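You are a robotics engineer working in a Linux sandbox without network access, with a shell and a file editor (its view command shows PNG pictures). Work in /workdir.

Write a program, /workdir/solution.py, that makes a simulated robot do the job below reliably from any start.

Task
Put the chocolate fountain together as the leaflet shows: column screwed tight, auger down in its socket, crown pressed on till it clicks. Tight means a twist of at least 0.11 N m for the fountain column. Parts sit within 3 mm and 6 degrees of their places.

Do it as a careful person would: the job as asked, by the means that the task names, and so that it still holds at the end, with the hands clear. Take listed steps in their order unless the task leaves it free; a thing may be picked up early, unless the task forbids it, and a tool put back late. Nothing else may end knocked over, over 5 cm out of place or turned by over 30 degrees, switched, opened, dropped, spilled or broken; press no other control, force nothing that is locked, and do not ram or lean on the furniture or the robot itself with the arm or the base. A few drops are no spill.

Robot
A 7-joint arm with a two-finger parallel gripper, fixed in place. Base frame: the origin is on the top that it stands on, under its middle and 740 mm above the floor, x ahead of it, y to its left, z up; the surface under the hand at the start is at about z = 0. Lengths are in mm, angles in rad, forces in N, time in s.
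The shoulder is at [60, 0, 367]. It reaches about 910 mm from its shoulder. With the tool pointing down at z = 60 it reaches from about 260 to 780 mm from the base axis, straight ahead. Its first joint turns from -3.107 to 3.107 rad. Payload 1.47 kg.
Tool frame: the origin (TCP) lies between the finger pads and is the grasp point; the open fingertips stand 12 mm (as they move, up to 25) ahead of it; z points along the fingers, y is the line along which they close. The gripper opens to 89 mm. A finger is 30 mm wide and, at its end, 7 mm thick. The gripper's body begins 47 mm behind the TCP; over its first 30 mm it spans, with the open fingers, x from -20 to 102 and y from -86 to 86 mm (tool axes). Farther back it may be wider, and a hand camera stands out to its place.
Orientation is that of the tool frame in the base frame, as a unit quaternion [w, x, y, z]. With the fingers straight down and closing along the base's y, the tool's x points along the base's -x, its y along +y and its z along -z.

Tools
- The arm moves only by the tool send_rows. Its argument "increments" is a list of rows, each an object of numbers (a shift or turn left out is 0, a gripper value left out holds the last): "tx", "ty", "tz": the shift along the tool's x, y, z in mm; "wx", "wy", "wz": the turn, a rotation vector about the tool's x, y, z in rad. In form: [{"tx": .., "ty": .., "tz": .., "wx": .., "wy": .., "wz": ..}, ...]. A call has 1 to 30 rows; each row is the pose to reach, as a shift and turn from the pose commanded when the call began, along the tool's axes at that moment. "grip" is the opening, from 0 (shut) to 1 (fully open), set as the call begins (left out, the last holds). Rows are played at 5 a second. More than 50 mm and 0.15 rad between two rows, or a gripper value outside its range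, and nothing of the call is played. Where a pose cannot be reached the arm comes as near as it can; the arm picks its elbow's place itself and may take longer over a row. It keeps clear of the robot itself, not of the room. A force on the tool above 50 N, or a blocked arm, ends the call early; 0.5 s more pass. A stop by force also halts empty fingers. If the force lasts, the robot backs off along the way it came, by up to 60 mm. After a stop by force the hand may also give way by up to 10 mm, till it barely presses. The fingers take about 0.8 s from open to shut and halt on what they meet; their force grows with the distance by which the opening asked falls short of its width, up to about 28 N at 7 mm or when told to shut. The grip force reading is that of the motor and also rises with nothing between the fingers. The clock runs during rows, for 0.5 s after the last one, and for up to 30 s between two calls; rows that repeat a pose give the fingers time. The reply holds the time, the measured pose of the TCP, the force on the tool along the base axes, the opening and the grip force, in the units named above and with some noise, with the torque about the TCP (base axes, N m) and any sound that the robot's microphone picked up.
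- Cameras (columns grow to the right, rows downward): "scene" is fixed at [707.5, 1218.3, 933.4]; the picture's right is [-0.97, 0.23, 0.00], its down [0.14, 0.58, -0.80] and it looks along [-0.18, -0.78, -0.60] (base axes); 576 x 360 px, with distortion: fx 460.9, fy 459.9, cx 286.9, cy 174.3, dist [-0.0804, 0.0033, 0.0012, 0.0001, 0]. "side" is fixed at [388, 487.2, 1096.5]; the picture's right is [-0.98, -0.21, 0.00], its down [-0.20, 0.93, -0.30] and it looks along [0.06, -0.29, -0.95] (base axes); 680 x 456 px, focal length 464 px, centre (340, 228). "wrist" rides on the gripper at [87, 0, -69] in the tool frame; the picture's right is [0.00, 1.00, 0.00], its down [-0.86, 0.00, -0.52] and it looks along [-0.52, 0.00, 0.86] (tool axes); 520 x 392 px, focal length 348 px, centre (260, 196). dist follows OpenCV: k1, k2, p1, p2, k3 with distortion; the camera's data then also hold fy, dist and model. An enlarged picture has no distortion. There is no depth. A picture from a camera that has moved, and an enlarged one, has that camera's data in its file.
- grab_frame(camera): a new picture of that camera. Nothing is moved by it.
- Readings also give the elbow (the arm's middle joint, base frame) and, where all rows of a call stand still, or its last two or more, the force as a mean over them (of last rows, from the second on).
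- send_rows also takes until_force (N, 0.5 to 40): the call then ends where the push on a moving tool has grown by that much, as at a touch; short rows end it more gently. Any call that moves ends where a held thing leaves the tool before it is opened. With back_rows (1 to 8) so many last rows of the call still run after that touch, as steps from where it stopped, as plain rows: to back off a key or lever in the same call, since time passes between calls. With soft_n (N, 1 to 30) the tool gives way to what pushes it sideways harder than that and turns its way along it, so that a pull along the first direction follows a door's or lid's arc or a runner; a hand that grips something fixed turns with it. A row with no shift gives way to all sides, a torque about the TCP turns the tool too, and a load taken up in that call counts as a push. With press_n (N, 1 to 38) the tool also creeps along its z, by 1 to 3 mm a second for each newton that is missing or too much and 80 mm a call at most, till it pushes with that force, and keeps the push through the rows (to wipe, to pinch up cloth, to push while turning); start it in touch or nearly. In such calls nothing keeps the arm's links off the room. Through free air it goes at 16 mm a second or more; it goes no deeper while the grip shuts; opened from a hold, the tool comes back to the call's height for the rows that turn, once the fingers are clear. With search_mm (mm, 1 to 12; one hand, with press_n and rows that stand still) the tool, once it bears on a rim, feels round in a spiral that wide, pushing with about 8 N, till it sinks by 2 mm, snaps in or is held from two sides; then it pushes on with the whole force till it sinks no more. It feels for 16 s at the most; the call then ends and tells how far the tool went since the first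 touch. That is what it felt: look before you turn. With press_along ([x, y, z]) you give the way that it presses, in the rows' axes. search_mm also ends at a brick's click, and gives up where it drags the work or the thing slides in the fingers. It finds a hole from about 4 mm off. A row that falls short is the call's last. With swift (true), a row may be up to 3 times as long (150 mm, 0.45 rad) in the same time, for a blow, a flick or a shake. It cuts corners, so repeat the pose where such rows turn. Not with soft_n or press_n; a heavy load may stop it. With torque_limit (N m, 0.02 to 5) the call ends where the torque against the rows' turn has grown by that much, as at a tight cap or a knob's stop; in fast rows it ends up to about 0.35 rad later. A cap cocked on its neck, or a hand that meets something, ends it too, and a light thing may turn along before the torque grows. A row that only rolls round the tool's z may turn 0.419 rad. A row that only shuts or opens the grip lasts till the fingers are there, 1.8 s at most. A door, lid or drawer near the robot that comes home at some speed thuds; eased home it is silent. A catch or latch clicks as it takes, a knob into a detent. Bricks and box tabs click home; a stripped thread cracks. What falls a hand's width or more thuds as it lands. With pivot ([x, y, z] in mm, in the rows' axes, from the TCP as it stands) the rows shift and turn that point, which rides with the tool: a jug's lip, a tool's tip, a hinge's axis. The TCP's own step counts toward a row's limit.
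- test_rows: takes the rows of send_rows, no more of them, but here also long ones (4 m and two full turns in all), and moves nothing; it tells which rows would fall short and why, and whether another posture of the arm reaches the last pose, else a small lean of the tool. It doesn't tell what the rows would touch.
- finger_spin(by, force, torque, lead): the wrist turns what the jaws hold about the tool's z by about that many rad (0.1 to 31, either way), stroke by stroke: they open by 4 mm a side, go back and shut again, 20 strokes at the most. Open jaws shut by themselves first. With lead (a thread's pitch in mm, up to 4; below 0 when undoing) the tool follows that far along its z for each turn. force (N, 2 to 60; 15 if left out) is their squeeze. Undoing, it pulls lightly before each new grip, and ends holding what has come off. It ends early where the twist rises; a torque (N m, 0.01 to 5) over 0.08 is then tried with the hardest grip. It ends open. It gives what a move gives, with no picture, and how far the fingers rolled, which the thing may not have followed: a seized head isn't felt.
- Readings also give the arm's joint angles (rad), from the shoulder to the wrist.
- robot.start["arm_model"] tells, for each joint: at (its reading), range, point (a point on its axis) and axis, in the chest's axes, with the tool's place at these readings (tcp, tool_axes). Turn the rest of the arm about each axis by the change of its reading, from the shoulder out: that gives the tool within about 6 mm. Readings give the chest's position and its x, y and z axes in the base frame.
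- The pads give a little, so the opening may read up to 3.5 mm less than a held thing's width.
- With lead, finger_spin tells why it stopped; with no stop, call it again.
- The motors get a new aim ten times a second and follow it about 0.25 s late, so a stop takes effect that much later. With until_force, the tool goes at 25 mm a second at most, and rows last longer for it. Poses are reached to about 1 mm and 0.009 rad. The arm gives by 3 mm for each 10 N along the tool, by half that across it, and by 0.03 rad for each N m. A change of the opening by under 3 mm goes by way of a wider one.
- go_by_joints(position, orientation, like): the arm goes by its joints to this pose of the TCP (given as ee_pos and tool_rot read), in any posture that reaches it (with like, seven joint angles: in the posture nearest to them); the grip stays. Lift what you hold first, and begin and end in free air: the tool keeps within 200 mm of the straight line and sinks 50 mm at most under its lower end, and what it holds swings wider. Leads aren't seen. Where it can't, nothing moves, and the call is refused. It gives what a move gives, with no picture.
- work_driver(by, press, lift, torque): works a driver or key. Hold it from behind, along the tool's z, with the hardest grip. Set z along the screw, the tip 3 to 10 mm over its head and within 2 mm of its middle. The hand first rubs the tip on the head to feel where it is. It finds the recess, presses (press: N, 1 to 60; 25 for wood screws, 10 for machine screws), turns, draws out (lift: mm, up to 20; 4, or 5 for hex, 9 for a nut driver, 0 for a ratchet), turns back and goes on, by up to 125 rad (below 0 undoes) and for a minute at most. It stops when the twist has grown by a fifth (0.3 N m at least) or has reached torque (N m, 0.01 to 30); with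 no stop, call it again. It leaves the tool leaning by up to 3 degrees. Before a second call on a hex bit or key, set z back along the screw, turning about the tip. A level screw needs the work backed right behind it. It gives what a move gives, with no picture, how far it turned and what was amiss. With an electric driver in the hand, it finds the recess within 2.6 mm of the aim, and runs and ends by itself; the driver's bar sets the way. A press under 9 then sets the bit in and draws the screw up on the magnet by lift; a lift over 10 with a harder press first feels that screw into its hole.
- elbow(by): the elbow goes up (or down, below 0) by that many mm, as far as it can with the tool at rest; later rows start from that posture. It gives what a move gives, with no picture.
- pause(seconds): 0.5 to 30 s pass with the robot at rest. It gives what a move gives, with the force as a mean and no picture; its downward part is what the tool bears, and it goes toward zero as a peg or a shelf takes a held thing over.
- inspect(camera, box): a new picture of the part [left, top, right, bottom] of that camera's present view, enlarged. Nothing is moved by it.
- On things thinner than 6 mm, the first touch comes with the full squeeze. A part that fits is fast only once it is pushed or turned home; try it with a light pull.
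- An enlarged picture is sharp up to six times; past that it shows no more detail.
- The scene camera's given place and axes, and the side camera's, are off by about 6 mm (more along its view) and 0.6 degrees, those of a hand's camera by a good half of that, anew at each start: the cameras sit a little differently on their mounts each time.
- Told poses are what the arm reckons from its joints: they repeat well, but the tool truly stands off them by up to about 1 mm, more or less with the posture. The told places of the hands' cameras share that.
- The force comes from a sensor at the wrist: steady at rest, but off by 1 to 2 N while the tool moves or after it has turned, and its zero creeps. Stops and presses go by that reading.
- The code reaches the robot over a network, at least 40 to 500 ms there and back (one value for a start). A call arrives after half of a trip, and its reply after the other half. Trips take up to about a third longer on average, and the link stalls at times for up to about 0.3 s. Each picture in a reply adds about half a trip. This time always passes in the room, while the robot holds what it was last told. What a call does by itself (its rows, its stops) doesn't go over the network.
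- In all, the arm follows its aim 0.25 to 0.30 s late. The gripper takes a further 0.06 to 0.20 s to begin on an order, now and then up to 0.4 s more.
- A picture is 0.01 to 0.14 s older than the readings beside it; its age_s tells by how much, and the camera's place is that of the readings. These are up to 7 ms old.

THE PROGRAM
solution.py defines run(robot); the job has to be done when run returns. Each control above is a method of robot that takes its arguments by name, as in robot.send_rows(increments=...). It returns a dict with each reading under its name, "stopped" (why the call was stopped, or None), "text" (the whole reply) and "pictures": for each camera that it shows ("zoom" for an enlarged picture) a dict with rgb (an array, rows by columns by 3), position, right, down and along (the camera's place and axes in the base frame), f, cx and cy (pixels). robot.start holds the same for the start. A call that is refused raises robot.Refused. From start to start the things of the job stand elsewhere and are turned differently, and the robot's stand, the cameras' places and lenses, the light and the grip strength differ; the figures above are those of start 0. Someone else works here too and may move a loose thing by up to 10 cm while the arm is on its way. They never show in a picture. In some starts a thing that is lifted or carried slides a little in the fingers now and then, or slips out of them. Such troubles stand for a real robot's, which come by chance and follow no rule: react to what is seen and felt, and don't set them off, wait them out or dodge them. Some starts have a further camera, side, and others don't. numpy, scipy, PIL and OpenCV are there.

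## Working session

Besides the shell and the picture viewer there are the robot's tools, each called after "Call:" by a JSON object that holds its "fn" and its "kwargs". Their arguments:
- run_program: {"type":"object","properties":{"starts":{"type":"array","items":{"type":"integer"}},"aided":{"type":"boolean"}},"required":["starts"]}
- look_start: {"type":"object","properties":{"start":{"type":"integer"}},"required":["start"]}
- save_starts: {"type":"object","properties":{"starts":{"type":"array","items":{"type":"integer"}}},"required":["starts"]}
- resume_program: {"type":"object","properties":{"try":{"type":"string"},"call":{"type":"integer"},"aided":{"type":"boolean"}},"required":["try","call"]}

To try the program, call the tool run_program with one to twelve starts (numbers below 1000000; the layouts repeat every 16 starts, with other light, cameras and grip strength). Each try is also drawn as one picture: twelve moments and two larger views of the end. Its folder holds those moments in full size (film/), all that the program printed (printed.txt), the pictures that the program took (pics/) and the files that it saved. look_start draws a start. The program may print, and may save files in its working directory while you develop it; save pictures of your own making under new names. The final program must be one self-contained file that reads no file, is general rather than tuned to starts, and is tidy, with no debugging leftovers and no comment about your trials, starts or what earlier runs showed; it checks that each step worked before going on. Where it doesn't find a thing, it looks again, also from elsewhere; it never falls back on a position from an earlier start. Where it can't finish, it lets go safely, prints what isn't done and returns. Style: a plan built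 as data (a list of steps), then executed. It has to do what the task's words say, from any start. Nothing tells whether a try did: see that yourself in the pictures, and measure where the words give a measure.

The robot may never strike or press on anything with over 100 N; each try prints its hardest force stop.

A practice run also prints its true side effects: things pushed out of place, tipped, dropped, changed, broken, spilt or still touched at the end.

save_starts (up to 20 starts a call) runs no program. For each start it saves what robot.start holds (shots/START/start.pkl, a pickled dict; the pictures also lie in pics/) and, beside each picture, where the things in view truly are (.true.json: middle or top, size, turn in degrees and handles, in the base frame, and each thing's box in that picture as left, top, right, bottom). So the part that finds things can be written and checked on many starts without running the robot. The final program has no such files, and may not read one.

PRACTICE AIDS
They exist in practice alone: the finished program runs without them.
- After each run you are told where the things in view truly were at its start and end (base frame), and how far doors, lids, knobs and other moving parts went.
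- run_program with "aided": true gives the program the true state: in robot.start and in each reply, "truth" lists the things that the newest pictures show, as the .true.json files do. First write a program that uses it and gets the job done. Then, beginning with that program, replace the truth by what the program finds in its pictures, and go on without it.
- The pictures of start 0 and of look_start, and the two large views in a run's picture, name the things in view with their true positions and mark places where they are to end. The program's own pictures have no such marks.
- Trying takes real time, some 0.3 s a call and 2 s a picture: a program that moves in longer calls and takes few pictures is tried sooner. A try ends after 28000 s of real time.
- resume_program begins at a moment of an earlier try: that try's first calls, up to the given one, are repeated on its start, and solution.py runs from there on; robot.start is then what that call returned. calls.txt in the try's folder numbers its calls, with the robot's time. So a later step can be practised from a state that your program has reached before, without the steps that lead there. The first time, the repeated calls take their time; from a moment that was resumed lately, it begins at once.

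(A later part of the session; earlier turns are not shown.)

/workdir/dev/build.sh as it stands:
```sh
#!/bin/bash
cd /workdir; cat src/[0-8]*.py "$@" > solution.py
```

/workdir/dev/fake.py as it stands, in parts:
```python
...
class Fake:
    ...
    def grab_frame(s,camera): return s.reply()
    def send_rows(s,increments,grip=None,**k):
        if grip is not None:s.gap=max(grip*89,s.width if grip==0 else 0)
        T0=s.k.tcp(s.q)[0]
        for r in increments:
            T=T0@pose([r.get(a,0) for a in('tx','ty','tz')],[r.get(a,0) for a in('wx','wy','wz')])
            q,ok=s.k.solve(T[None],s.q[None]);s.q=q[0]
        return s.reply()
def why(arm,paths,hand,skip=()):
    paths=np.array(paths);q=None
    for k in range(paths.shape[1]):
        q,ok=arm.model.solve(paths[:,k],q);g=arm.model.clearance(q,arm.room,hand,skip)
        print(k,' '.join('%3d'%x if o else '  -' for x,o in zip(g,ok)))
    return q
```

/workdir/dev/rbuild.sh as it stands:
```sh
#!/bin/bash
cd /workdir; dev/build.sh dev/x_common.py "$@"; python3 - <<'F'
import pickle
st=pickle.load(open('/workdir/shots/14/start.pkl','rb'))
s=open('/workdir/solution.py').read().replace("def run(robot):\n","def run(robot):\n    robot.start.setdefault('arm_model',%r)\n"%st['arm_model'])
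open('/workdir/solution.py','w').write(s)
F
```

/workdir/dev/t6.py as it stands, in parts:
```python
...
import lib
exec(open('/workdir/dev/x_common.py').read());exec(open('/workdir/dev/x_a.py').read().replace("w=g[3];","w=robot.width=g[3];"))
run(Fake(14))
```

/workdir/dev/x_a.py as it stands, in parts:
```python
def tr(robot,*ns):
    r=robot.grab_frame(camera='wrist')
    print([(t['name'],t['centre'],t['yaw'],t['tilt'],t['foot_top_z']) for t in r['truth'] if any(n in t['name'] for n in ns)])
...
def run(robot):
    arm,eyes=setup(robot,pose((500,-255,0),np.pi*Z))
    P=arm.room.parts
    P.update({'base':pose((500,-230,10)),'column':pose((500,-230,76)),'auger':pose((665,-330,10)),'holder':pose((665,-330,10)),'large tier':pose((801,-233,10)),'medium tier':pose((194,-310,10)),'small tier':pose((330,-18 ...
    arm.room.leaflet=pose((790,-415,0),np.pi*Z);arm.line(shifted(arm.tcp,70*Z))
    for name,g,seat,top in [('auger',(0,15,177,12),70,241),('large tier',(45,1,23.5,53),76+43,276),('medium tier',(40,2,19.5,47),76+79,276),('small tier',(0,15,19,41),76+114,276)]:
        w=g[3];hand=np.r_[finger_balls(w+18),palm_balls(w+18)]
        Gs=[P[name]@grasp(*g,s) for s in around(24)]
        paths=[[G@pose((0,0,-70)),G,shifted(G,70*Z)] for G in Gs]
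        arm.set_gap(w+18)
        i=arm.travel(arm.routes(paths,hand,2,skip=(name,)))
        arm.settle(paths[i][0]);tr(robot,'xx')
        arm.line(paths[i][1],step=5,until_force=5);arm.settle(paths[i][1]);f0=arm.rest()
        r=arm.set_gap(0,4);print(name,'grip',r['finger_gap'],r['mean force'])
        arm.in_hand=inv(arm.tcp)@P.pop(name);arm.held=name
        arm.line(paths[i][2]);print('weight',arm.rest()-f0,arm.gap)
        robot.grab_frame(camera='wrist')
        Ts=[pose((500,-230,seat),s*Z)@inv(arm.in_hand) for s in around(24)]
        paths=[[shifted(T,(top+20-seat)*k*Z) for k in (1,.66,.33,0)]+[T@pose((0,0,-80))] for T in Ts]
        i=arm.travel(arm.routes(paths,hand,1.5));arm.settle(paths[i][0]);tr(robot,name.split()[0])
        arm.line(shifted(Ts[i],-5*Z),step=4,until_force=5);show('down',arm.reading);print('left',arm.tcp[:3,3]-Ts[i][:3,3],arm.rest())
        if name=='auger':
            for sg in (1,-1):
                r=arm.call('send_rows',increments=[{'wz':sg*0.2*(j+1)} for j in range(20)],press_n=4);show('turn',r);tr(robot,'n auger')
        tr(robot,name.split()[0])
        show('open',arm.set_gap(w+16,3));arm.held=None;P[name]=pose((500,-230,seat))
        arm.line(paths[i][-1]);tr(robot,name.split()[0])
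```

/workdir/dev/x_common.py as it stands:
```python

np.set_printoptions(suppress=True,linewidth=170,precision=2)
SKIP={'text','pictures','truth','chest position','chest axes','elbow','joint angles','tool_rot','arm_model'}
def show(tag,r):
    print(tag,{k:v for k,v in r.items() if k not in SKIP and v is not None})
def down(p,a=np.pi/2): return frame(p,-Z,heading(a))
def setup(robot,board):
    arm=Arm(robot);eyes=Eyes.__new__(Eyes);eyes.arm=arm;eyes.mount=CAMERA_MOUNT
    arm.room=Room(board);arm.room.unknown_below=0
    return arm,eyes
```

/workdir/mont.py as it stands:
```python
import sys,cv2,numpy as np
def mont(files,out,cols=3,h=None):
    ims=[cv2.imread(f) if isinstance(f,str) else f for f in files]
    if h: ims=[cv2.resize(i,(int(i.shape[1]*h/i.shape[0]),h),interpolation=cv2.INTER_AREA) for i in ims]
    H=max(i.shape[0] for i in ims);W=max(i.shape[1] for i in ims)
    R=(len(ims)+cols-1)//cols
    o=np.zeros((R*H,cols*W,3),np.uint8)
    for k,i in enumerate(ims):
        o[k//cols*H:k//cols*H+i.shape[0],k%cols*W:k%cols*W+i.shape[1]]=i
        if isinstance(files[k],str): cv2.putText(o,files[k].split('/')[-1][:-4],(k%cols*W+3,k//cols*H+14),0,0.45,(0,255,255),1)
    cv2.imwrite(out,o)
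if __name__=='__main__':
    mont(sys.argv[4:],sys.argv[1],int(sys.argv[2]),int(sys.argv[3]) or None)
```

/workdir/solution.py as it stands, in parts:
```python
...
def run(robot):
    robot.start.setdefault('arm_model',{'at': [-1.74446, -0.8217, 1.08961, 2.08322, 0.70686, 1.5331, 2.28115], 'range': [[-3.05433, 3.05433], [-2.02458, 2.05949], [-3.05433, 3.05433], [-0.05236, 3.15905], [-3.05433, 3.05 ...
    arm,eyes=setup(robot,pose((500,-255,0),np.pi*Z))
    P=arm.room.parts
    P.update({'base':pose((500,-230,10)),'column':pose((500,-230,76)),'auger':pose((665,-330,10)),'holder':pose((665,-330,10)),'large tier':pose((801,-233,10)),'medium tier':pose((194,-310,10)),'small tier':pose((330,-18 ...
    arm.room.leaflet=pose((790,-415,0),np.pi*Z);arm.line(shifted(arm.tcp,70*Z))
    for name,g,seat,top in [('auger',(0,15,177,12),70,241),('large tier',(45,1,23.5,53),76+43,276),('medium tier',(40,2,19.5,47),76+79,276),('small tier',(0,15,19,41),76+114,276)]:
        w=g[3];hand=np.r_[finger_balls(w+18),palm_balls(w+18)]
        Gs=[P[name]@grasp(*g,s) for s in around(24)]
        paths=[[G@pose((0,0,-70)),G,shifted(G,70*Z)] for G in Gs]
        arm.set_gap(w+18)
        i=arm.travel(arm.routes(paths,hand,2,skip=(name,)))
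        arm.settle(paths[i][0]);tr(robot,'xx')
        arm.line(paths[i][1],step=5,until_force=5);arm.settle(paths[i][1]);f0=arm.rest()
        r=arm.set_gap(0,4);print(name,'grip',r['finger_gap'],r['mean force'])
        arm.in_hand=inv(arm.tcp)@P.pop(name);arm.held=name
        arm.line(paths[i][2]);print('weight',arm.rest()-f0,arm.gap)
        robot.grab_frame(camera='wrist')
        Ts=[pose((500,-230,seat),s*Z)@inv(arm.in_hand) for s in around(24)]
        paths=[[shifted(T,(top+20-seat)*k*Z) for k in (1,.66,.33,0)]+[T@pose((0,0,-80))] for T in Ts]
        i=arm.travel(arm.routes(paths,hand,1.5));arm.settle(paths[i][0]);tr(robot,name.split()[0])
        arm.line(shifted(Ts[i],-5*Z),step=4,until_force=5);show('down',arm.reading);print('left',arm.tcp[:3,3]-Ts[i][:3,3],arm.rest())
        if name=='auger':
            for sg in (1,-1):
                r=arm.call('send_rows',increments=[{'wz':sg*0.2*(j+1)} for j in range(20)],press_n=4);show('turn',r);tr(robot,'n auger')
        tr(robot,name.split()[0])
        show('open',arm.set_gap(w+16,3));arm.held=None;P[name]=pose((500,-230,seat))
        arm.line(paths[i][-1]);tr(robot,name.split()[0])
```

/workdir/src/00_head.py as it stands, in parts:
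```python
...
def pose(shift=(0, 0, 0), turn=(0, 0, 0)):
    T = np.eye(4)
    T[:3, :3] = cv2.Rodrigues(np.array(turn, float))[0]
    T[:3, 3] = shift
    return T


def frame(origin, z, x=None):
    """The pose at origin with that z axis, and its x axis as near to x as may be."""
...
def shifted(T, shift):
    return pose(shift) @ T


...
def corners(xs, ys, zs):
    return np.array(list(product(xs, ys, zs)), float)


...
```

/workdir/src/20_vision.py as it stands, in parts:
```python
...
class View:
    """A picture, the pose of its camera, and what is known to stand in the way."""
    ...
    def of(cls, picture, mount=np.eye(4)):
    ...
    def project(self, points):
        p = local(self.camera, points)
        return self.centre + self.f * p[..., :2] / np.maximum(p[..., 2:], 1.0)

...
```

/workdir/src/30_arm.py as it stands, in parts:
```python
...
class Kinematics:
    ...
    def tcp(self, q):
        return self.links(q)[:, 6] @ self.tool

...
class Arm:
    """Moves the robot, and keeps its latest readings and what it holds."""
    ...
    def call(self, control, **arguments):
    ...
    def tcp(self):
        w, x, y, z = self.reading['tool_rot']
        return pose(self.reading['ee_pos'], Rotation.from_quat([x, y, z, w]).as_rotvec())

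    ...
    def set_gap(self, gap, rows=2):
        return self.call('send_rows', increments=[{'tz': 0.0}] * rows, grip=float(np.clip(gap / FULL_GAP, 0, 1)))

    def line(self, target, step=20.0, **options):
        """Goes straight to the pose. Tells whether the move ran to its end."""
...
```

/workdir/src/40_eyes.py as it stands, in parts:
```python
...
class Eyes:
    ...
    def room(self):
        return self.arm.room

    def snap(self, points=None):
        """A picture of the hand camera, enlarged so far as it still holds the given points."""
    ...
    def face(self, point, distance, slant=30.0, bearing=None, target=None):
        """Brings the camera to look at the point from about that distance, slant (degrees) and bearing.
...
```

Call:
{"fn": "resume_program", "kwargs": {"try": "011_start14", "call": 22, "aided": true}}

```text
start 14: the program ran to its end; ended at 307 s after 117 calls; force stops 0; side effects: none; picture: runs/014_start14/film.png
truly, at the start (base frame, mm): fountain base middle [500.0, -230.0, 58.0], turned 180.0 degrees; fountain auger middle [665.0, -330.0, 110.0], turned 180.0 degrees; large fountain tier middle [801.0, -233.0, 28.0], turned 79.0 degrees; medium fountain tier middle [194.0, -310.0, 26.0], turned 166.0 degrees; small fountain tier middle [330.0, -185.0, 24.0], turned 180.0 degrees; auger guide middle [215.0, -180.0, 26.0], turned 180.0 degrees; fountain column middle [342.0, -274.0, 93.0], turned 123.0 degrees; fountain crown middle [649.0, -98.0, 20.0], turned 173.0 degrees; red work board middle [500.0, -255.0, 20.0], turned 180.0 degrees
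truly, at the end (base frame, mm): fountain base middle [500.0, -230.0, 58.0], turned 179.0 degrees; fountain auger middle [500.0, -230.0, 170.0], turned -135.0 degrees; large fountain tier middle [500.0, -231.0, 136.0], turned -11.0 degrees; medium fountain tier middle [275.0, -287.0, 26.0], turned 165.0 degrees; small fountain tier middle [500.0, -230.0, 203.0], turned -131.0 degrees; auger guide middle [215.0, -180.0, 26.0], turned 180.0 degrees; fountain column middle [500.0, -230.0, 159.0], turned 123.0 degrees; fountain crown middle [649.0, -98.0, 20.0], turned 173.0 degrees; red work board middle [500.0, -255.0, 20.0], turned 180.0 degrees
t': [0.03, -0.03, -0.02], 'finger_gap': 69.3, 'finger_force': 0.1, "joints allow a turn about the tool's z of": [4.538, -2.618]}
[('large fountain tier', [500.0, -231.0, 136.0], -11.0, 0, [118.0, 153.0])]
[]
medium tier grip 0.0 [-0.16, 0.01, 0.11]
weight [-0.1  -0.12 -0.09] 0.0
[('medium fountain tier', [275.0, -287.0, 26.0], 165.0, 0, [10.0, 41.0])]
down {'stopped': "stopped in row 11: the force on the tool changed by as much as was asked; the commanded pose now lies on the row's line, as far along as the tool got", 'time_s': 247.2, 'ee_pos': [505.1, -227.9, 298.2], 'wrist_force': [-0.1, 0.6, 1.2], 'moment': [-0.04, -0.03, 0.05], 'finger_gap': 0.0, 'finger_force': 23.2, "joints allow a turn about the tool's z of": [4.712, -2.443], 'stopped in row 11': "the force on the tool changed by as much as was asked; the commanded pose now lies on the row's line, as far along as the tool got"}
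left [ 0.03 -0.28 96.1 ] [0.05 0.14 0.46]
[('medium fountain tier', [275.0, -287.0, 26.0], 165.0, 0, [10.0, 41.0])]
open {'time_s': 251.8, 'ee_pos': [505.1, -228.0, 298.4], 'wrist_force': [0.0, 0.0, -0.1], 'mean force': [-0.02, -0.02, 0.05], 'moment': [-0.01, 0.0, 0.0], 'finger_gap': 63.7, 'finger_force': 0.1, "joints allow a turn about the tool's z of": [4.712, -2.443]}
[('medium fountain tier', [275.0, -287.0, 26.0], 165.0, 0, [10.0, 41.0])]
[]
small tier grip 40.9 [0.04, 0.06, -0.01]
weight [ 0.    0.15 -0.86] 40.9
[('small fountain tier', [499.0, -229.0, 309.0], -132.0, 1, [294.0, 323.0])]
down {'stopped': "stopped in row 28: the force on the tool changed by as much as was asked; the commanded pose now lies on the row's line, as far along as the tool got", 'time_s': 299.9, 'ee_pos': [500.1, -230.2, 232.9], 'wrist_force': [0.1, 0.2, 0.2], 'moment': [-0.04, -0.04, 0.0], 'finger_gap': 40.9, 'finger_force': 27.3, "joints allow a turn about the tool's z of": [3.316, -2.793], 'stopped in row 28': "the force on the tool changed by as much as was asked; the commanded pose now lies on the row's line, as far along as the tool got"}
left [ 0.24 -0.34  0.5 ] [0.14 0.18 0.15]
[('small fountain tier', [500.0, -230.0, 203.0], -131.0, 0, [189.0, 217.0])]
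open {'time_s': 304.2, 'ee_pos': [500.1, -230.2, 232.8], 'wrist_force': [-0.4, 0.2, -0.1], 'mean force': [-0.14, 0.16, 0.07], 'moment': [-0.04, -0.07, -0.01], 'finger_gap': 57.1, 'finger_force': 0.1, "joints allow a turn about the tool's z of": [3.316, -2.793]}
[('small fountain tier', [500.0, -230.0, 203.0], -131.0, 0, [189.0, 217.0])]
```

```bash
cd /workdir && head -24 runs/014_start14/printed.txt | sed "s/\"joints allow.*//; s/the commanded pose now.*got//" | cut -c1-330; tail -3 runs/014_start14/calls.txt; python3 mont.py v/a.png 4 300 $(ls runs/014_start14/pics/*wrist.png | tail -13 | head -12)
```

```text
[]
auger grip 11.9 [0.18, -0.04, -0.03]
weight [-0.02 -0.14 -0.52] 11.9
[('fountain auger', [500.0, -230.0, 359.0], -135.0, 0, [259.0, 459.0]), ('auger guide', [215.0, -180.0, 26.0], 180.0, 0, [10.0, 41.0])]
down {'stopped': "stopped in row 30: the force on the tool changed by as much as was asked; ", 'time_s': 136.8, 'ee_pos': [500.9, -231.3, 273.2], 'wrist_force': [-0.7, 0.5, 0.7], 'moment': [0.01, 0.0, 0.01], 'finger_gap': 11.9, 'finger_force': 28.1, 
left [ 0.83 -0.52  1.5 ] [-0.41  0.23  0.3 ]
turn {'time_s': 143.4, 'ee_pos': [501.2, -231.4, 273.1], 'wrist_force': [-0.6, 0.5, 2.8], 'moment': [0.04, 0.01, -0.06], 'finger_gap': 11.9, 'finger_force': 28.3, 
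[('fountain auger', [501.0, -231.0, 170.0], -3.0, 0, [70.0, 270.0])]
turn {'time_s': 149.3, 'ee_pos': [501.1, -230.8, 273.0], 'wrist_force': [-0.8, 0.2, 2.8], 'moment': [0.02, 0.05, 0.0], 'finger_gap': 11.9, 'finger_force': 28.1, 
[('fountain auger', [501.0, -231.0, 170.0], -136.0, 1, [70.0, 270.0])]
[('fountain auger', [501.0, -230.0, 170.0], -136.0, 1, [70.0, 270.0]), ('auger guide', [215.0, -180.0, 26.0], 180.0, 0, [10.0, 41.0])]
open {'time_s': 152.9, 'ee_pos': [500.5, -231.1, 271.5], 'wrist_force': [0.1, 0.1, 0.0], 'mean force': [-0.29, 0.14, 0.61], 'moment': [-0.02, 0.01, 0.0], 'finger_gap': 28.1, 'finger_force': 0.1, 
[('fountain auger', [500.0, -230.0, 170.0], -135.0, 0, [70.0, 270.0]), ('auger guide', [215.0, -180.0, 26.0], 180.0, 0, [10.0, 41.0])]
[]
large tier grip 52.1 [0.16, -0.01, 0.33]
weight [ 0.05 -0.01 -1.1 ] 52.1
[('large fountain tier', [500.0, -230.0, 314.0], -11.0, 0, [296.0, 332.0])]
down {'stopped': "stopped in row 30: the force on the tool changed by as much as was asked; ", 'time_s': 200.1, 'ee_pos': [505.9, -227.5, 169.0], 'wrist_force': [-0.2, 0.3, 0.8], 'moment': [0.04, -0.01, -0.01], 'finger_gap': 52.1, 'finger_force': 27.5, 
left [ 0.6 -0.9 -0.4] [-0.04 -0.01  0.4 ]
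[('large fountain tier', [500.0, -231.0, 136.0], -11.0, 0, [118.0, 153.0])]
open {'time_s': 204.5, 'ee_pos': [505.9, -227.5, 169.0], 'wrist_force': [0.0, -0.2, 0.2], 'mean force': [-0.03, -0.09, 0.27], 'moment': [0.03, -0.03, -0.02], 'finger_gap': 69.3, 'finger_force': 0.1, 
[('large fountain tier', [500.0, -231.0, 136.0], -11.0, 0, [118.0, 153.0])]
[]
medium tier grip 0.0 [-0.16, 0.01, 0.11]
137 304.2 s send_rows
138 306.0 s send_rows
139 306.5 s grab_frame
```

View /workdir/v/a.png

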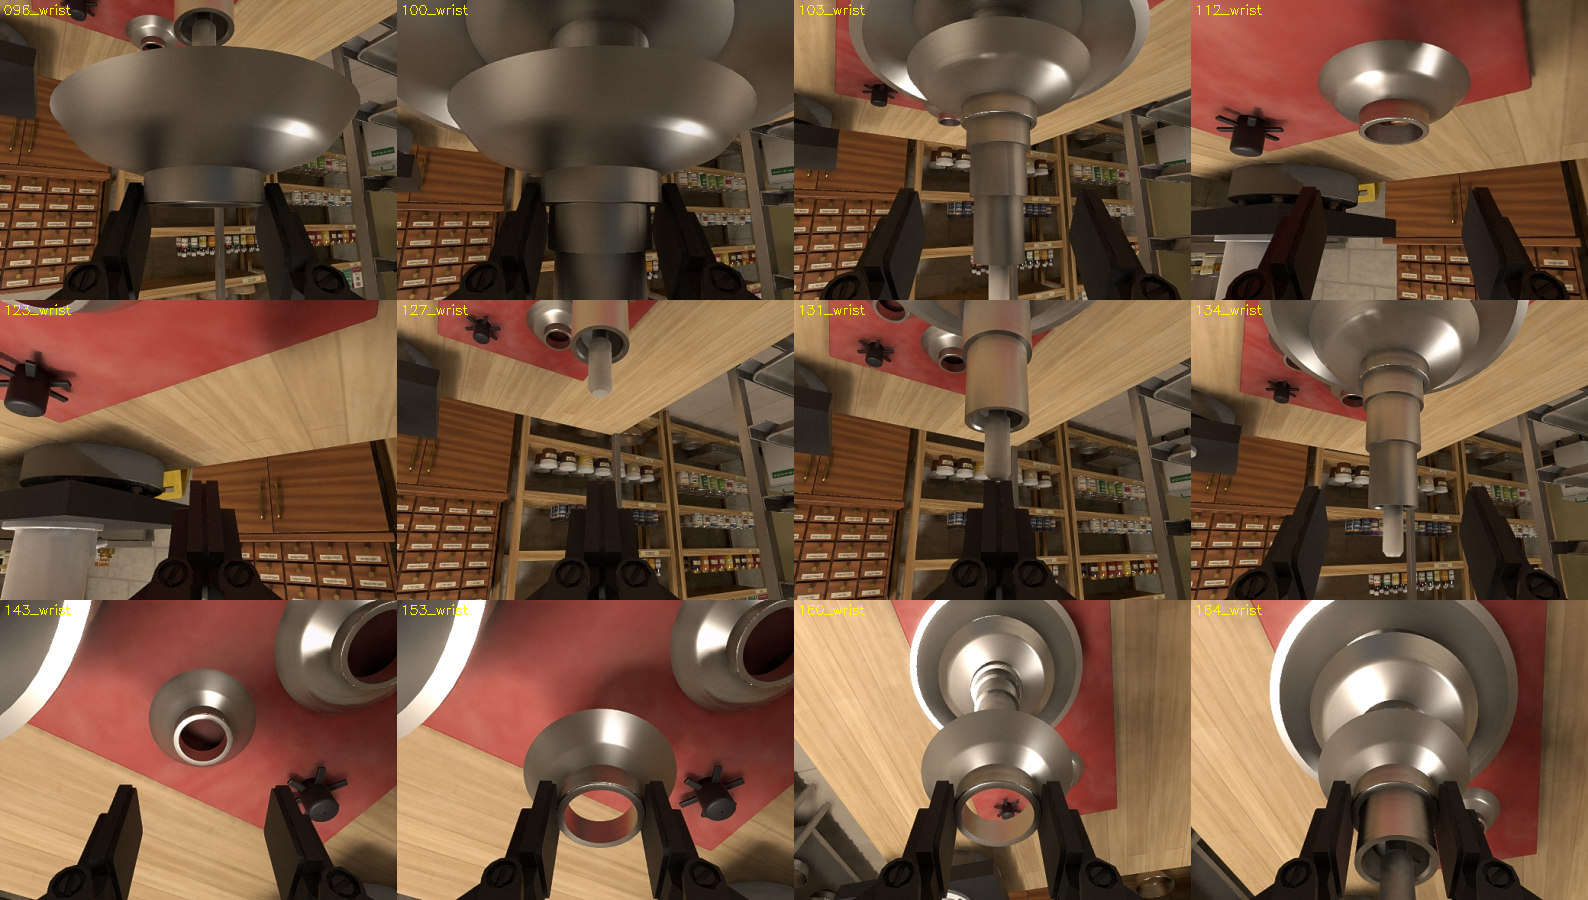

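```bash
cd /workdir && python3 - <<'E'
s=open('/workdir/dev/x_a.py').read()
import re
s=re.sub(r"in \[\('auger'.*\]:","in [('crown',(0,15,13,54),229,270),('guide',(0,15,14,25),252,270)]:",s)
s=s.replace("    arm.room.leaflet=","    ax=np.array([0,np.sin(.3),np.cos(.3)]);P.update({'auger':pose((500,-230,70)),'large tier':pose((500,-230,118)),'small tier':pose((500,-230,189)),'medium tier':pose((275,-287,10)),'crown':frame((649,-98,20)-15*ax,ax)})\n    arm.room.leaflet=")
a=s.index("        if name=='auger':");b=s.index("        tr(robot,name.split()[0])\n        show('open'")
s=s[:a]+"""        if name=='crown':
            tr(robot,'crown')
            for j in range(12):
                r=arm.call('send_rows',increments=[{'tz':1.0}]*3);print(r['ee_pos'][2],r['mean force'][2],[l for l in r['text'].split('\\n') if l.split(':')[0] not in ('time_s','ee_pos','tool_rot','wrist_force','mean force','moment','finger_gap','finger_force','joint angles','elbow','chest position','chest axes') and 'allow' not in l],len(r))
                if 'click' in r['text']: show('c',r);tr(robot,'crown')
                if r['mean force'][2]>30: break
"""+s[b:]
open('/workdir/dev/x_a.py','w').write(s)
E
dev/rbuild.sh dev/x_a.py
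```

```text
(no output)
```

Call:
{"fn": "resume_program", "kwargs": {"try": "014_start14", "call": 139, "aided": true}}

```text
start 14: the program crashed; ended at 376 s after 42 calls; force stops 0; side effects: none; picture: runs/015_start14/film.png
truly, at the start (base frame, mm): fountain base middle [500.0, -230.0, 58.0], turned 180.0 degrees; fountain auger middle [665.0, -330.0, 110.0], turned 180.0 degrees; large fountain tier middle [801.0, -233.0, 28.0], turned 79.0 degrees; medium fountain tier middle [194.0, -310.0, 26.0], turned 166.0 degrees; small fountain tier middle [330.0, -185.0, 24.0], turned 180.0 degrees; auger guide middle [215.0, -180.0, 26.0], turned 180.0 degrees; fountain column middle [342.0, -274.0, 93.0], turned 123.0 degrees; fountain crown middle [649.0, -98.0, 20.0], turned 173.0 degrees; red work board middle [500.0, -255.0, 20.0], turned 180.0 degrees
truly, at the end (base frame, mm): fountain base middle [500.0, -230.0, 58.0], turned 179.0 degrees; fountain auger middle [500.0, -230.0, 170.0], turned -135.0 degrees; large fountain tier middle [500.0, -231.0, 136.0], turned -11.0 degrees; medium fountain tier middle [276.0, -287.0, 26.0], turned 166.0 degrees; small fountain tier middle [500.0, -230.0, 203.0], turned -135.0 degrees; auger guide middle [215.0, -180.0, 26.0], turned 180.0 degrees; fountain column middle [500.0, -230.0, 159.0], turned 123.0 degrees; fountain crown middle [500.0, -230.0, 245.0], turned 157.0 degrees; red work board middle [500.0, -255.0, 20.0], turned 180.0 degrees
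[]
crown grip 53.1 [-0.11, 0.05, 0.05]
weight [-0.05  0.   -0.6 ] 53.1
[('fountain crown', [501.0, -231.0, 305.0], 157.0, 1, [290.0, 321.0])]
down {'stopped': "stopped in row 15: the force on the tool changed by as much as was asked; the commanded pose now lies on the row's line, as far along as the tool got", 'time_s': 345.4, 'ee_pos': [500.2, -231.0, 274.5], 'wrist_force': [-0.7, 0.7, 0.3], 'moment': [-0.03, 0.03, 0.0], 'finger_gap': 53.1, 'finger_force': 27.7, "joints allow a turn about the tool's z of": [4.887, -1.222], 'stopped in row 15': "the force on the tool changed by as much as was asked; the commanded pose now lies on the row's line, as far along as the tool got"}
left [-0.12 -0.25 10.81] [-1.    0.53 -0.27]
[('fountain crown', [501.0, -231.0, 255.0], 157.0, 1, [240.0, 271.0])]
273.1 0.5 [] 17
273.3 -0.56 [] 17
272.1 -0.41 [] 17
271.0 -0.45 [] 17
269.5 -0.52 [] 17
268.2 -0.6 [] 17
267.0 -0.56 [] 17
267.1 -0.64 [] 17
266.0 -0.65 [] 17
264.9 -0.46 [] 17
264.5 1.39 [] 17
264.2 2.47 [] 17
[('fountain crown', [501.0, -230.0, 245.0], 157.0, 1, [230.0, 260.0])]
open {'time_s': 370.9, 'ee_pos': [500.5, -231.3, 262.4], 'wrist_force': [-0.3, 0.0, 0.2], 'mean force': [-0.37, 0.02, 0.76], 'moment': [-0.01, -0.04, 0.0], 'finger_gap': 70.3, 'finger_force': 0.1, "joints allow a turn about the tool's z of": [4.887, -1.222]}
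[('fountain crown', [500.0, -230.0, 245.0], 157.0, 0, [230.0, 260.0])]
Traceback (most recent call last):
  File "solution.py", line 859, in run
    i=arm.travel(arm.routes(paths,hand,2,skip=(name,)))
  File "solution.py", line 753, in travel
    raise Trouble('there is no free way for the arm')
<run_path>.Trouble: there is no free way for the arm
```

```bash
cd /workdir && tail -7 runs/015_start14/calls.txt; cp dev/x_a.py dev/x_b.py; cat > dev/t6.py <<'E'
from fake import *
import lib
exec(open('/workdir/dev/x_common.py').read());exec(open('/workdir/dev/x_b.py').read().replace("w=g[3];","w=robot.width=g[3];"))
o=Arm.routes
def rt(self,paths,hand,*a,**k):
    r=o(self,paths,hand,*a,**k)
    if not r: print(why(self,paths,hand,k.get('skip',()))[::4])
    return r
Arm.routes=rt
run(Fake(14))
E
python3 dev/t6.py 2>&1 | cut -c1-150 | tail -18; cat > dev/x_a.py <<'E'
def tr(robot,*ns):
    r=robot.grab_frame(camera='wrist')
    print([(t['name'],t['centre'],t['yaw'],t['tilt'],t['foot_top_z']) for t in r['truth'] if any(n in t['name'] for n in ns)])
def run(robot):
    for f in (5,9,13,17,21,26,32):
        r=robot.send_rows(increments=[{'tz':0}]*8,press_n=f);show(f,r)
        if 'click' in r['text']: print(r['text']);break
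    tr(robot,'crown')
    for j in range(4):
        r=robot.send_rows(increments=[{'tz':-1.5}]*3);print(r['ee_pos'],r['mean force'],'sound' in r['text'])
    tr(robot,'crown')
E
dev/rbuild.sh dev/x_a.py
```

```text
175 366.2 s send_rows
176 367.9 s send_rows
177 368.4 s grab_frame
178 370.9 s send_rows
179 373.0 s send_rows
180 373.6 s grab_frame
181 375.6 s send_rows
[]
0   -   -   -   -   -   -   -   -   -   -   -   -   -   -   -   -   -   -   -   -  18  -4   -   -
1  15  15  15  15  15  15  15  15  15  15  15  15  15  15  15  15  15  15  15  15  15  10  11  15
2   -   -   -   -   -   -   -   -   -   -   -   -   -   -   -   -   -   -   -   -   -   -   -   -
[[-0.86 -0.26 -0.    3.07 -0.    0.33  2.28]
 [-0.86 -0.26 -0.    3.06 -0.    0.33  1.23]
 [-0.86 -0.26 -0.    3.06 -0.    0.33  0.19]
 [-0.86 -0.26 -0.    3.06 -0.    0.33 -0.86]
 [-0.86 -0.26 -0.    3.07 -0.    0.33 -1.91]
 [-0.83 -0.26 -0.05  3.07 -0.04  0.33 -2.93]]
Traceback (most recent call last):
  File "/workdir/dev/t6.py", line 10, in <module>
    run(Fake(14))
    ~~~^^^^^^^^^^
  File "<string>", line 18, in run
  File "/workdir/src/30_arm.py", line 305, in travel
    raise Trouble('there is no free way for the arm')
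lib.Trouble: there is no free way for the arm
```

Call:
{"fn": "resume_program", "kwargs": {"try": "015_start14", "call": 177, "aided": true}}

```text
start 14: the program ran to its end; ended at 396 s after 13 calls; force stops 0; side effects: fountain small is still touched; fountain crown is still touched; picture: runs/016_start14/film.png
truly, at the start (base frame, mm): fountain base middle [500.0, -230.0, 58.0], turned 180.0 degrees; fountain auger middle [665.0, -330.0, 110.0], turned 180.0 degrees; large fountain tier middle [801.0, -233.0, 28.0], turned 79.0 degrees; medium fountain tier middle [194.0, -310.0, 26.0], turned 166.0 degrees; small fountain tier middle [330.0, -185.0, 24.0], turned 180.0 degrees; auger guide middle [215.0, -180.0, 26.0], turned 180.0 degrees; fountain column middle [342.0, -274.0, 93.0], turned 123.0 degrees; fountain crown middle [649.0, -98.0, 20.0], turned 173.0 degrees; red work board middle [500.0, -255.0, 20.0], turned 180.0 degrees
truly, at the end (base frame, mm): fountain base middle [501.0, -231.0, 58.0], turned 179.0 degrees; fountain auger middle [501.0, -231.0, 170.0], turned -135.0 degrees; large fountain tier middle [501.0, -231.0, 136.0], turned -10.0 degrees; medium fountain tier middle [276.0, -287.0, 26.0], turned 166.0 degrees; small fountain tier middle [502.0, -231.0, 203.0], turned -136.0 degrees; auger guide middle [215.0, -180.0, 26.0], turned 180.0 degrees; fountain column middle [501.0, -231.0, 159.0], turned 123.0 degrees; fountain crown middle [501.0, -231.0, 244.0], turned 150.0 degrees; red work board middle [500.0, -255.0, 20.0], turned 180.0 degrees; chocolate fountain leaflet middle [790.0, -512.0, 133.0], turned 180.0 degrees
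5 {'time_s': 371.4, 'ee_pos': [499.7, -231.0, 263.3], 'wrist_force': [-3.7, 0.9, 4.6], 'mean force': [-2.67, 0.26, 4.35], 'moment': [0.08, 0.18, 0.04], 'finger_gap': 53.1, 'finger_force': 27.9, "joints allow a turn about the tool's z of": [4.887, -1.222], 'heard': 'snap'}
9 {'time_s': 374.1, 'ee_pos': [499.8, -231.0, 263.3], 'wrist_force': [-4.9, 0.7, 9.1], 'mean force': [-5.1, 1.24, 7.99], 'moment': [0.12, 0.24, 0.04], 'finger_gap': 53.1, 'finger_force': 27.8, "joints allow a turn about the tool's z of": [4.887, -1.222]}
13 {'time_s': 376.8, 'ee_pos': [499.8, -231.1, 263.2], 'wrist_force': [-6.8, 1.8, 12.3], 'mean force': [-7.14, 2.16, 11.9], 'moment': [0.09, 0.24, 0.07], 'finger_gap': 53.1, 'finger_force': 27.7, "joints allow a turn about the tool's z of": [4.887, -1.222]}
17 {'time_s': 379.5, 'ee_pos': [500.1, -231.1, 261.8], 'wrist_force': [-9.0, 2.8, 16.1], 'mean force': [-8.41, 2.79, 15.5], 'moment': [0.08, 0.15, 0.1], 'finger_gap': 53.1, 'finger_force': 27.3, "joints allow a turn about the tool's z of": [4.887, -1.222]}
21 {'time_s': 382.1, 'ee_pos': [500.2, -231.2, 252.9], 'wrist_force': [-8.7, 2.5, 15.5], 'mean force': [-8.6, 3.01, 16.12], 'moment': [0.07, 0.12, 0.1], 'finger_gap': 52.1, 'finger_force': 24.4, "joints allow a turn about the tool's z of": [4.887, -1.222]}
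26 {'time_s': 384.8, 'ee_pos': [500.3, -231.6, 234.6], 'wrist_force': [-7.7, 2.3, 12.3], 'mean force': [-9.2, 3.25, 17.05], 'moment': [-0.01, 0.11, 0.04], 'finger_gap': 54.5, 'finger_force': 25.2, "joints allow a turn about the tool's z of": [5.585, -1.222]}
32 {'time_s': 387.4, 'ee_pos': [501.1, -232.3, 225.8], 'wrist_force': [-15.1, 5.9, 32.0], 'mean force': [-12.92, 5.06, 25.95], 'moment': [0.1, 0.27, 0.05], 'finger_gap': 48.5, 'finger_force': 26.0, "joints allow a turn about the tool's z of": [5.585, -1.396]}
[('fountain crown', [501.0, -231.0, 244.0], 150.0, 0, [229.0, 259.0])]
[500.9, -232.3, 225.7] [-14.29, 6.09, 30.05] False
[500.7, -232.4, 225.6] [-12.27, 5.05, 26.29] False
[500.8, -232.4, 225.7] [-11.48, 3.48, 23.01] False
[500.8, -232.4, 225.6] [-10.79, 2.92, 21.1] False
[('fountain crown', [501.0, -231.0, 244.0], 150.0, 0, [229.0, 259.0])]
```

```bash
cd /workdir && sed -n 23,45p runs/014_start14/calls.txt | tr '\n' ';'; cat > dev/x_a.py <<'E'
def run(robot):
    import pickle
    arm,eyes=setup(robot,pose((500,-255,0),np.pi*Z));eyes.lens=View.of(robot.grab_frame(camera='wrist')['pictures']['wrist'])
    vs=[]
    p=arm.tcp[:3,3]
    vs.append(eyes.snap(p+corners((-15,15),(-15,15),(-205,5))))
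    vs.append(eyes.snap(p+corners((-15,15),(-15,15),(-205,-100))))
    sc=View.of(robot.grab_frame(camera='scene')['pictures']['scene'])
    for zz in ((-215,-110),(-215,0)):
        px=sc.project(p+corners((-25,25),(-25,25),zz))
        vs.append(View.of(robot.inspect(camera='scene',box=[int(v) for v in (*px.min(0),*px.max(0))])['pictures']['zoom']))
    pickle.dump(dict(tcp=arm.tcp,views=[v.__dict__ for v in vs]),open('v.pkl','wb'))
E
dev/rbuild.sh dev/x_a.py
```

```text
23 92.3 s send_rows;24 94.3 s send_rows;25 96.8 s go_by_joints;26 98.1 s send_rows;27 99.3 s send_rows;28 100.7 s send_rows;29 101.2 s grab_frame;30 105.5 s send_rows;31 106.7 s send_rows;32 107.9 s send_rows;33 109.2 s send_rows;34 110.6 s pause;35 113.2 s send_rows;36 115.1 s send_rows;37 116.8 s pause;38 117.3 s grab_frame;39 120.3 s go_by_joints;40 122.4 s go_by_joints;41 124.5 s send_rows;42 125.8 s send_rows;43 127.0 s send_rows;44 127.5 s grab_frame;45 136.8 s send_rows;
```

Call:
{"fn": "resume_program", "kwargs": {"try": "014_start14", "call": 39}}

```text
start 14: the program crashed; ended at 128 s after 8 calls; force stops 0; side effects: fountain auger is still touched; picture: runs/017_start14/film.png
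truly, at the start (base frame, mm): fountain base middle [500.0, -230.0, 58.0], turned 180.0 degrees; fountain auger middle [665.0, -330.0, 110.0], turned 180.0 degrees; large fountain tier middle [801.0, -233.0, 28.0], turned 79.0 degrees; medium fountain tier middle [194.0, -310.0, 26.0], turned 166.0 degrees; small fountain tier middle [330.0, -185.0, 24.0], turned 180.0 degrees; auger guide middle [215.0, -180.0, 26.0], turned 180.0 degrees; fountain column middle [342.0, -274.0, 93.0], turned 123.0 degrees; fountain crown middle [649.0, -98.0, 20.0], turned 173.0 degrees; red work board middle [500.0, -255.0, 20.0], turned 180.0 degrees
truly, at the end (base frame, mm): fountain base middle [500.0, -230.0, 58.0], turned 179.0 degrees; fountain auger middle [534.0, -265.0, 418.0], turned 180.0 degrees; large fountain tier middle [801.0, -233.0, 28.0], turned 79.0 degrees; medium fountain tier middle [194.0, -310.0, 26.0], turned 166.0 degrees; small fountain tier middle [330.0, -185.0, 24.0], turned 180.0 degrees; auger guide middle [215.0, -180.0, 26.0], turned 180.0 degrees; fountain column middle [500.0, -230.0, 159.0], turned 123.0 degrees; fountain crown middle [649.0, -98.0, 20.0], turned 173.0 degrees; cookie press leaflet middle [500.0, -534.0, 813.0], turned 180.0 degrees
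Traceback (most recent call last):
  File "solution.py", line 852, in run
    vs.append(View.of(robot.inspect(camera='scene',box=[int(v) for v in (*px.min(0),*px.max(0))])['pictures']['zoom']))
                      ~~~~~~~~~~~~~^^^^^^^^^^^^^^^^^^^^^^^^^^^^^^^^^^^^^^^^^^^^^^^^^^^^^^^^^^^^^^
Refused: -2 is not a number from 0 to 360
```

```bash
cd /workdir && python3 mont.py v/a.png 2 560 runs/017_start14/pics/*zoom*.png
```

```text
(no output)
```

View /workdir/v/a.png

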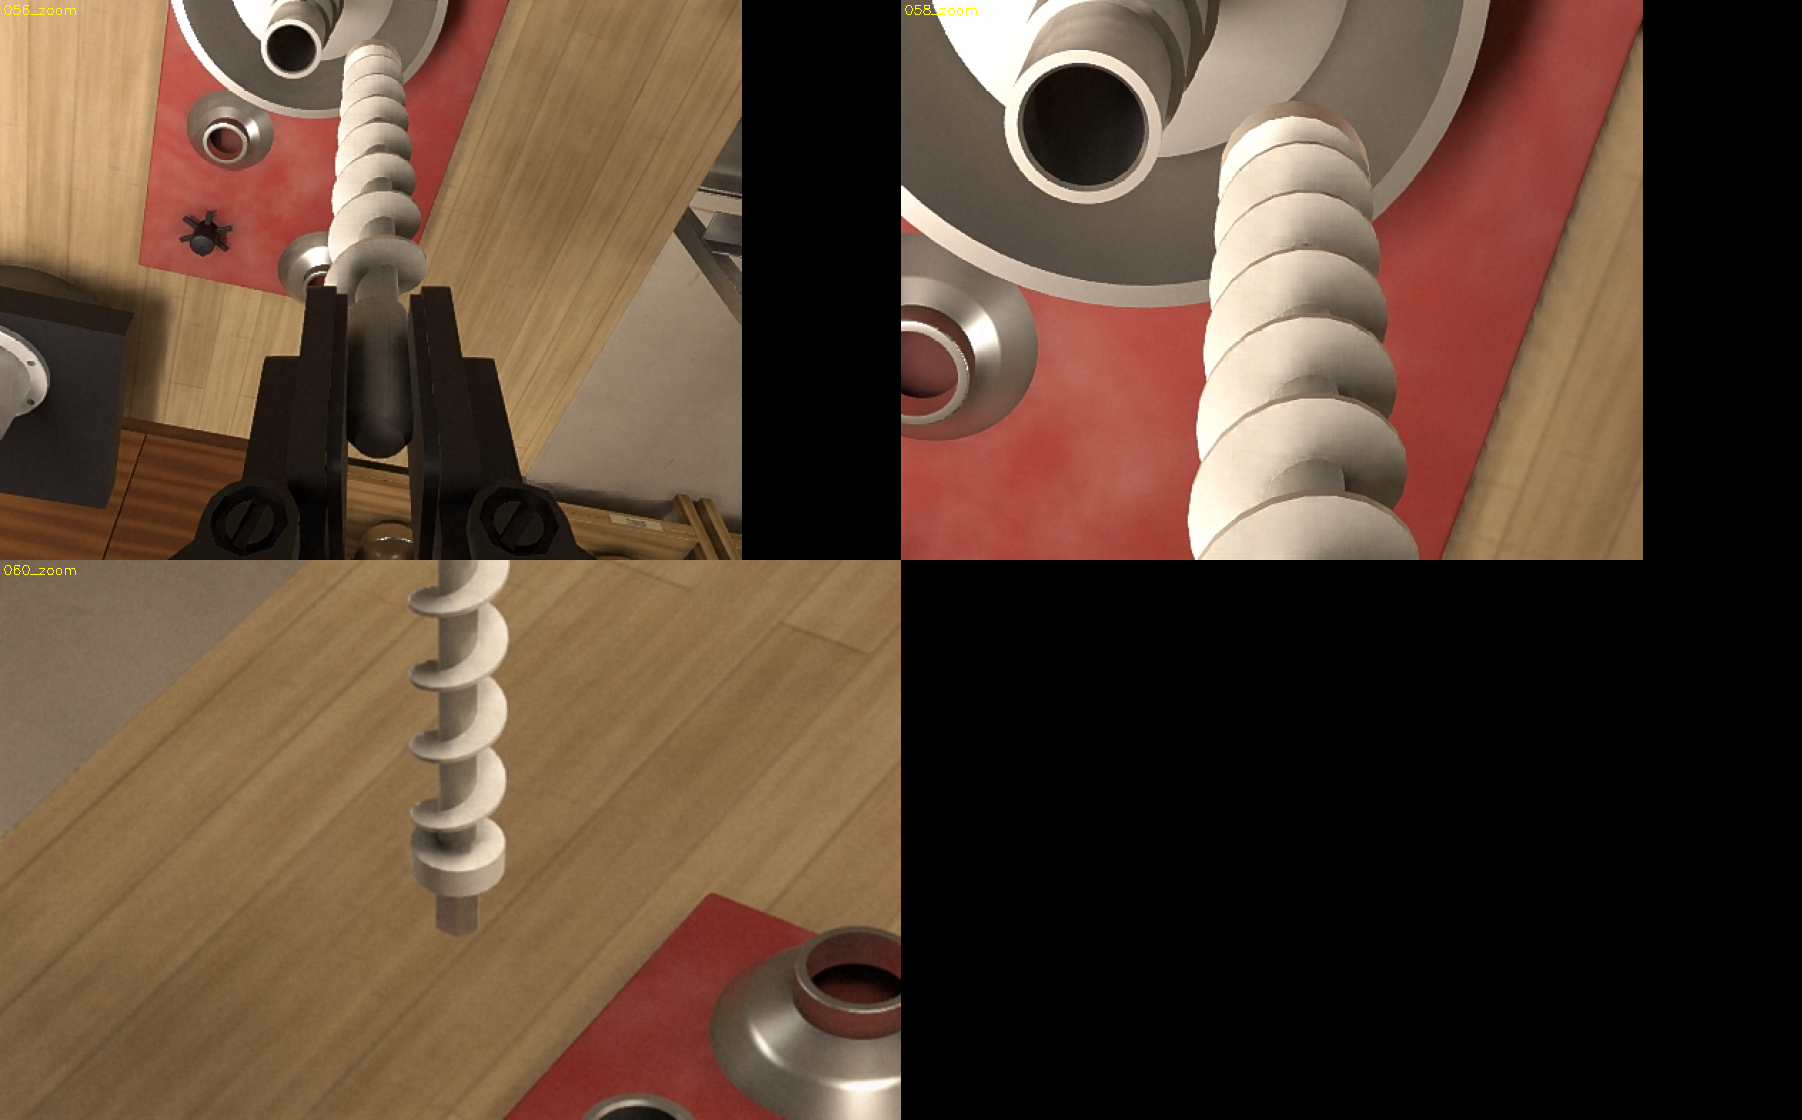

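```bash
cd /workdir && sed -i 's/for zz in ((-215,-110),(-215,0))/for zz in ((-215,-110),)/' dev/x_a.py && dev/rbuild.sh dev/x_a.py
```

```text
(no output)
```

Call:
{"fn": "resume_program", "kwargs": {"try": "014_start14", "call": 39}}

```text
start 14: the program ran to its end; ended at 127 s after 7 calls; force stops 0; side effects: fountain auger is still touched; picture: runs/018_start14/film.png
truly, at the start (base frame, mm): fountain base middle [500.0, -230.0, 58.0], turned 180.0 degrees; fountain auger middle [665.0, -330.0, 110.0], turned 180.0 degrees; large fountain tier middle [801.0, -233.0, 28.0], turned 79.0 degrees; medium fountain tier middle [194.0, -310.0, 26.0], turned 166.0 degrees; small fountain tier middle [330.0, -185.0, 24.0], turned 180.0 degrees; auger guide middle [215.0, -180.0, 26.0], turned 180.0 degrees; fountain column middle [342.0, -274.0, 93.0], turned 123.0 degrees; fountain crown middle [649.0, -98.0, 20.0], turned 173.0 degrees; red work board middle [500.0, -255.0, 20.0], turned 180.0 degrees
truly, at the end (base frame, mm): fountain base middle [500.0, -230.0, 58.0], turned 179.0 degrees; fountain auger middle [534.0, -265.0, 418.0], turned 180.0 degrees; large fountain tier middle [801.0, -233.0, 28.0], turned 79.0 degrees; medium fountain tier middle [194.0, -310.0, 26.0], turned 166.0 degrees; small fountain tier middle [330.0, -185.0, 24.0], turned 180.0 degrees; auger guide middle [215.0, -180.0, 26.0], turned 180.0 degrees; fountain column middle [500.0, -230.0, 159.0], turned 123.0 degrees; fountain crown middle [649.0, -98.0, 20.0], turned 173.0 degrees; cookie press leaflet middle [500.0, -534.0, 813.0], turned 180.0 degrees
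```

```bash
cd /workdir && python3 - <<'E'
s=open('/workdir/dev/x_b.py').read()
s=s.replace("[('crown',(0,15,13,54),229,270),('guide',(0,15,14,25),252,270)]","[('guide',(20,8,13,25),252,270)]")
s=s.replace(";arm.line(shifted(arm.tcp,70*Z))",";arm.set_gap(70,3);arm.line(shifted(arm.tcp,70*Z));P['crown']=pose((500,-230,229))")
s+="""    import pickle
    eyes.lens=View.of(robot.grab_frame(camera='wrist')['pictures']['wrist']);vs=[]
    for sl,b in ((58,2),(32,4)):
        eyes.face(np.array([500,-230,255.]),200,sl,b);vs.append(eyes.snap(corners((465,535),(-265,-195),(220,290))));vs.append(eyes.snap())
    pickle.dump(dict(views=[v.__dict__ for v in vs]),open('v.pkl','wb'))
"""
open('/workdir/dev/x_a.py','w').write(s)
E
dev/rbuild.sh dev/x_a.py
```

```text
(no output)
```

Call:
{"fn": "resume_program", "kwargs": {"try": "016_start14", "call": 178, "aided": true}}

```text
start 14: the program ran to its end; ended at 442 s after 41 calls; force stops 0; side effects: none; picture: runs/019_start14/film.png
truly, at the start (base frame, mm): fountain base middle [500.0, -230.0, 58.0], turned 180.0 degrees; fountain auger middle [665.0, -330.0, 110.0], turned 180.0 degrees; large fountain tier middle [801.0, -233.0, 28.0], turned 79.0 degrees; medium fountain tier middle [194.0, -310.0, 26.0], turned 166.0 degrees; small fountain tier middle [330.0, -185.0, 24.0], turned 180.0 degrees; auger guide middle [215.0, -180.0, 26.0], turned 180.0 degrees; fountain column middle [342.0, -274.0, 93.0], turned 123.0 degrees; fountain crown middle [649.0, -98.0, 20.0], turned 173.0 degrees; red work board middle [500.0, -255.0, 20.0], turned 180.0 degrees
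truly, at the end (base frame, mm): fountain base middle [500.0, -230.0, 58.0], turned 179.0 degrees; fountain auger middle [500.0, -230.0, 170.0], turned -135.0 degrees; large fountain tier middle [500.0, -231.0, 136.0], turned -11.0 degrees; medium fountain tier middle [276.0, -287.0, 26.0], turned 166.0 degrees; small fountain tier middle [500.0, -230.0, 203.0], turned -135.0 degrees; auger guide middle [500.0, -231.0, 268.0], turned -170.0 degrees; fountain column middle [500.0, -230.0, 159.0], turned 123.0 degrees; fountain crown middle [500.0, -230.0, 244.0], turned 157.0 degrees; red work board middle [500.0, -255.0, 20.0], turned 180.0 degrees
[]
guide grip 24.8 [-0.07, -0.01, 0.14]
weight [-0.06  0.11 -0.08] 24.8
[('auger guide', [501.0, -231.0, 307.0], -170.0, 1, [291.0, 323.0])]
down {'stopped': "stopped in row 11: the force on the tool changed by as much as was asked; the commanded pose now lies on the row's line, as far along as the tool got", 'time_s': 415.5, 'ee_pos': [502.3, -232.2, 293.8], 'wrist_force': [-0.3, 0.1, 1.0], 'moment': [0.03, -0.01, 0.01], 'finger_gap': 24.8, 'finger_force': 28.2, "joints allow a turn about the tool's z of": [3.142, -3.84], 'stopped in row 11': "the force on the tool changed by as much as was asked; the commanded pose now lies on the row's line, as far along as the tool got"}
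left [ 0.38 -0.44 -0.5 ] [-0.12  0.14  0.69]
[('auger guide', [500.0, -231.0, 268.0], -170.0, 1, [252.0, 284.0])]
open {'time_s': 419.9, 'ee_pos': [502.3, -232.3, 293.7], 'wrist_force': [-0.1, 0.1, 0.1], 'mean force': [-0.04, 0.01, 0.2], 'moment': [-0.02, -0.01, 0.01], 'finger_gap': 40.9, 'finger_force': 0.1, "joints allow a turn about the tool's z of": [3.142, -3.84]}
[('auger guide', [500.0, -231.0, 268.0], -170.0, 0, [252.0, 283.0])]
```

```bash
cd /workdir && python3 mont.py v/a.png 3 392 $(ls runs/019_start14/pics/*.png | tail -9 | grep -v xx | tail -8 | awk 'NR!=4&&NR!=3')
```

```text
(no output)
```

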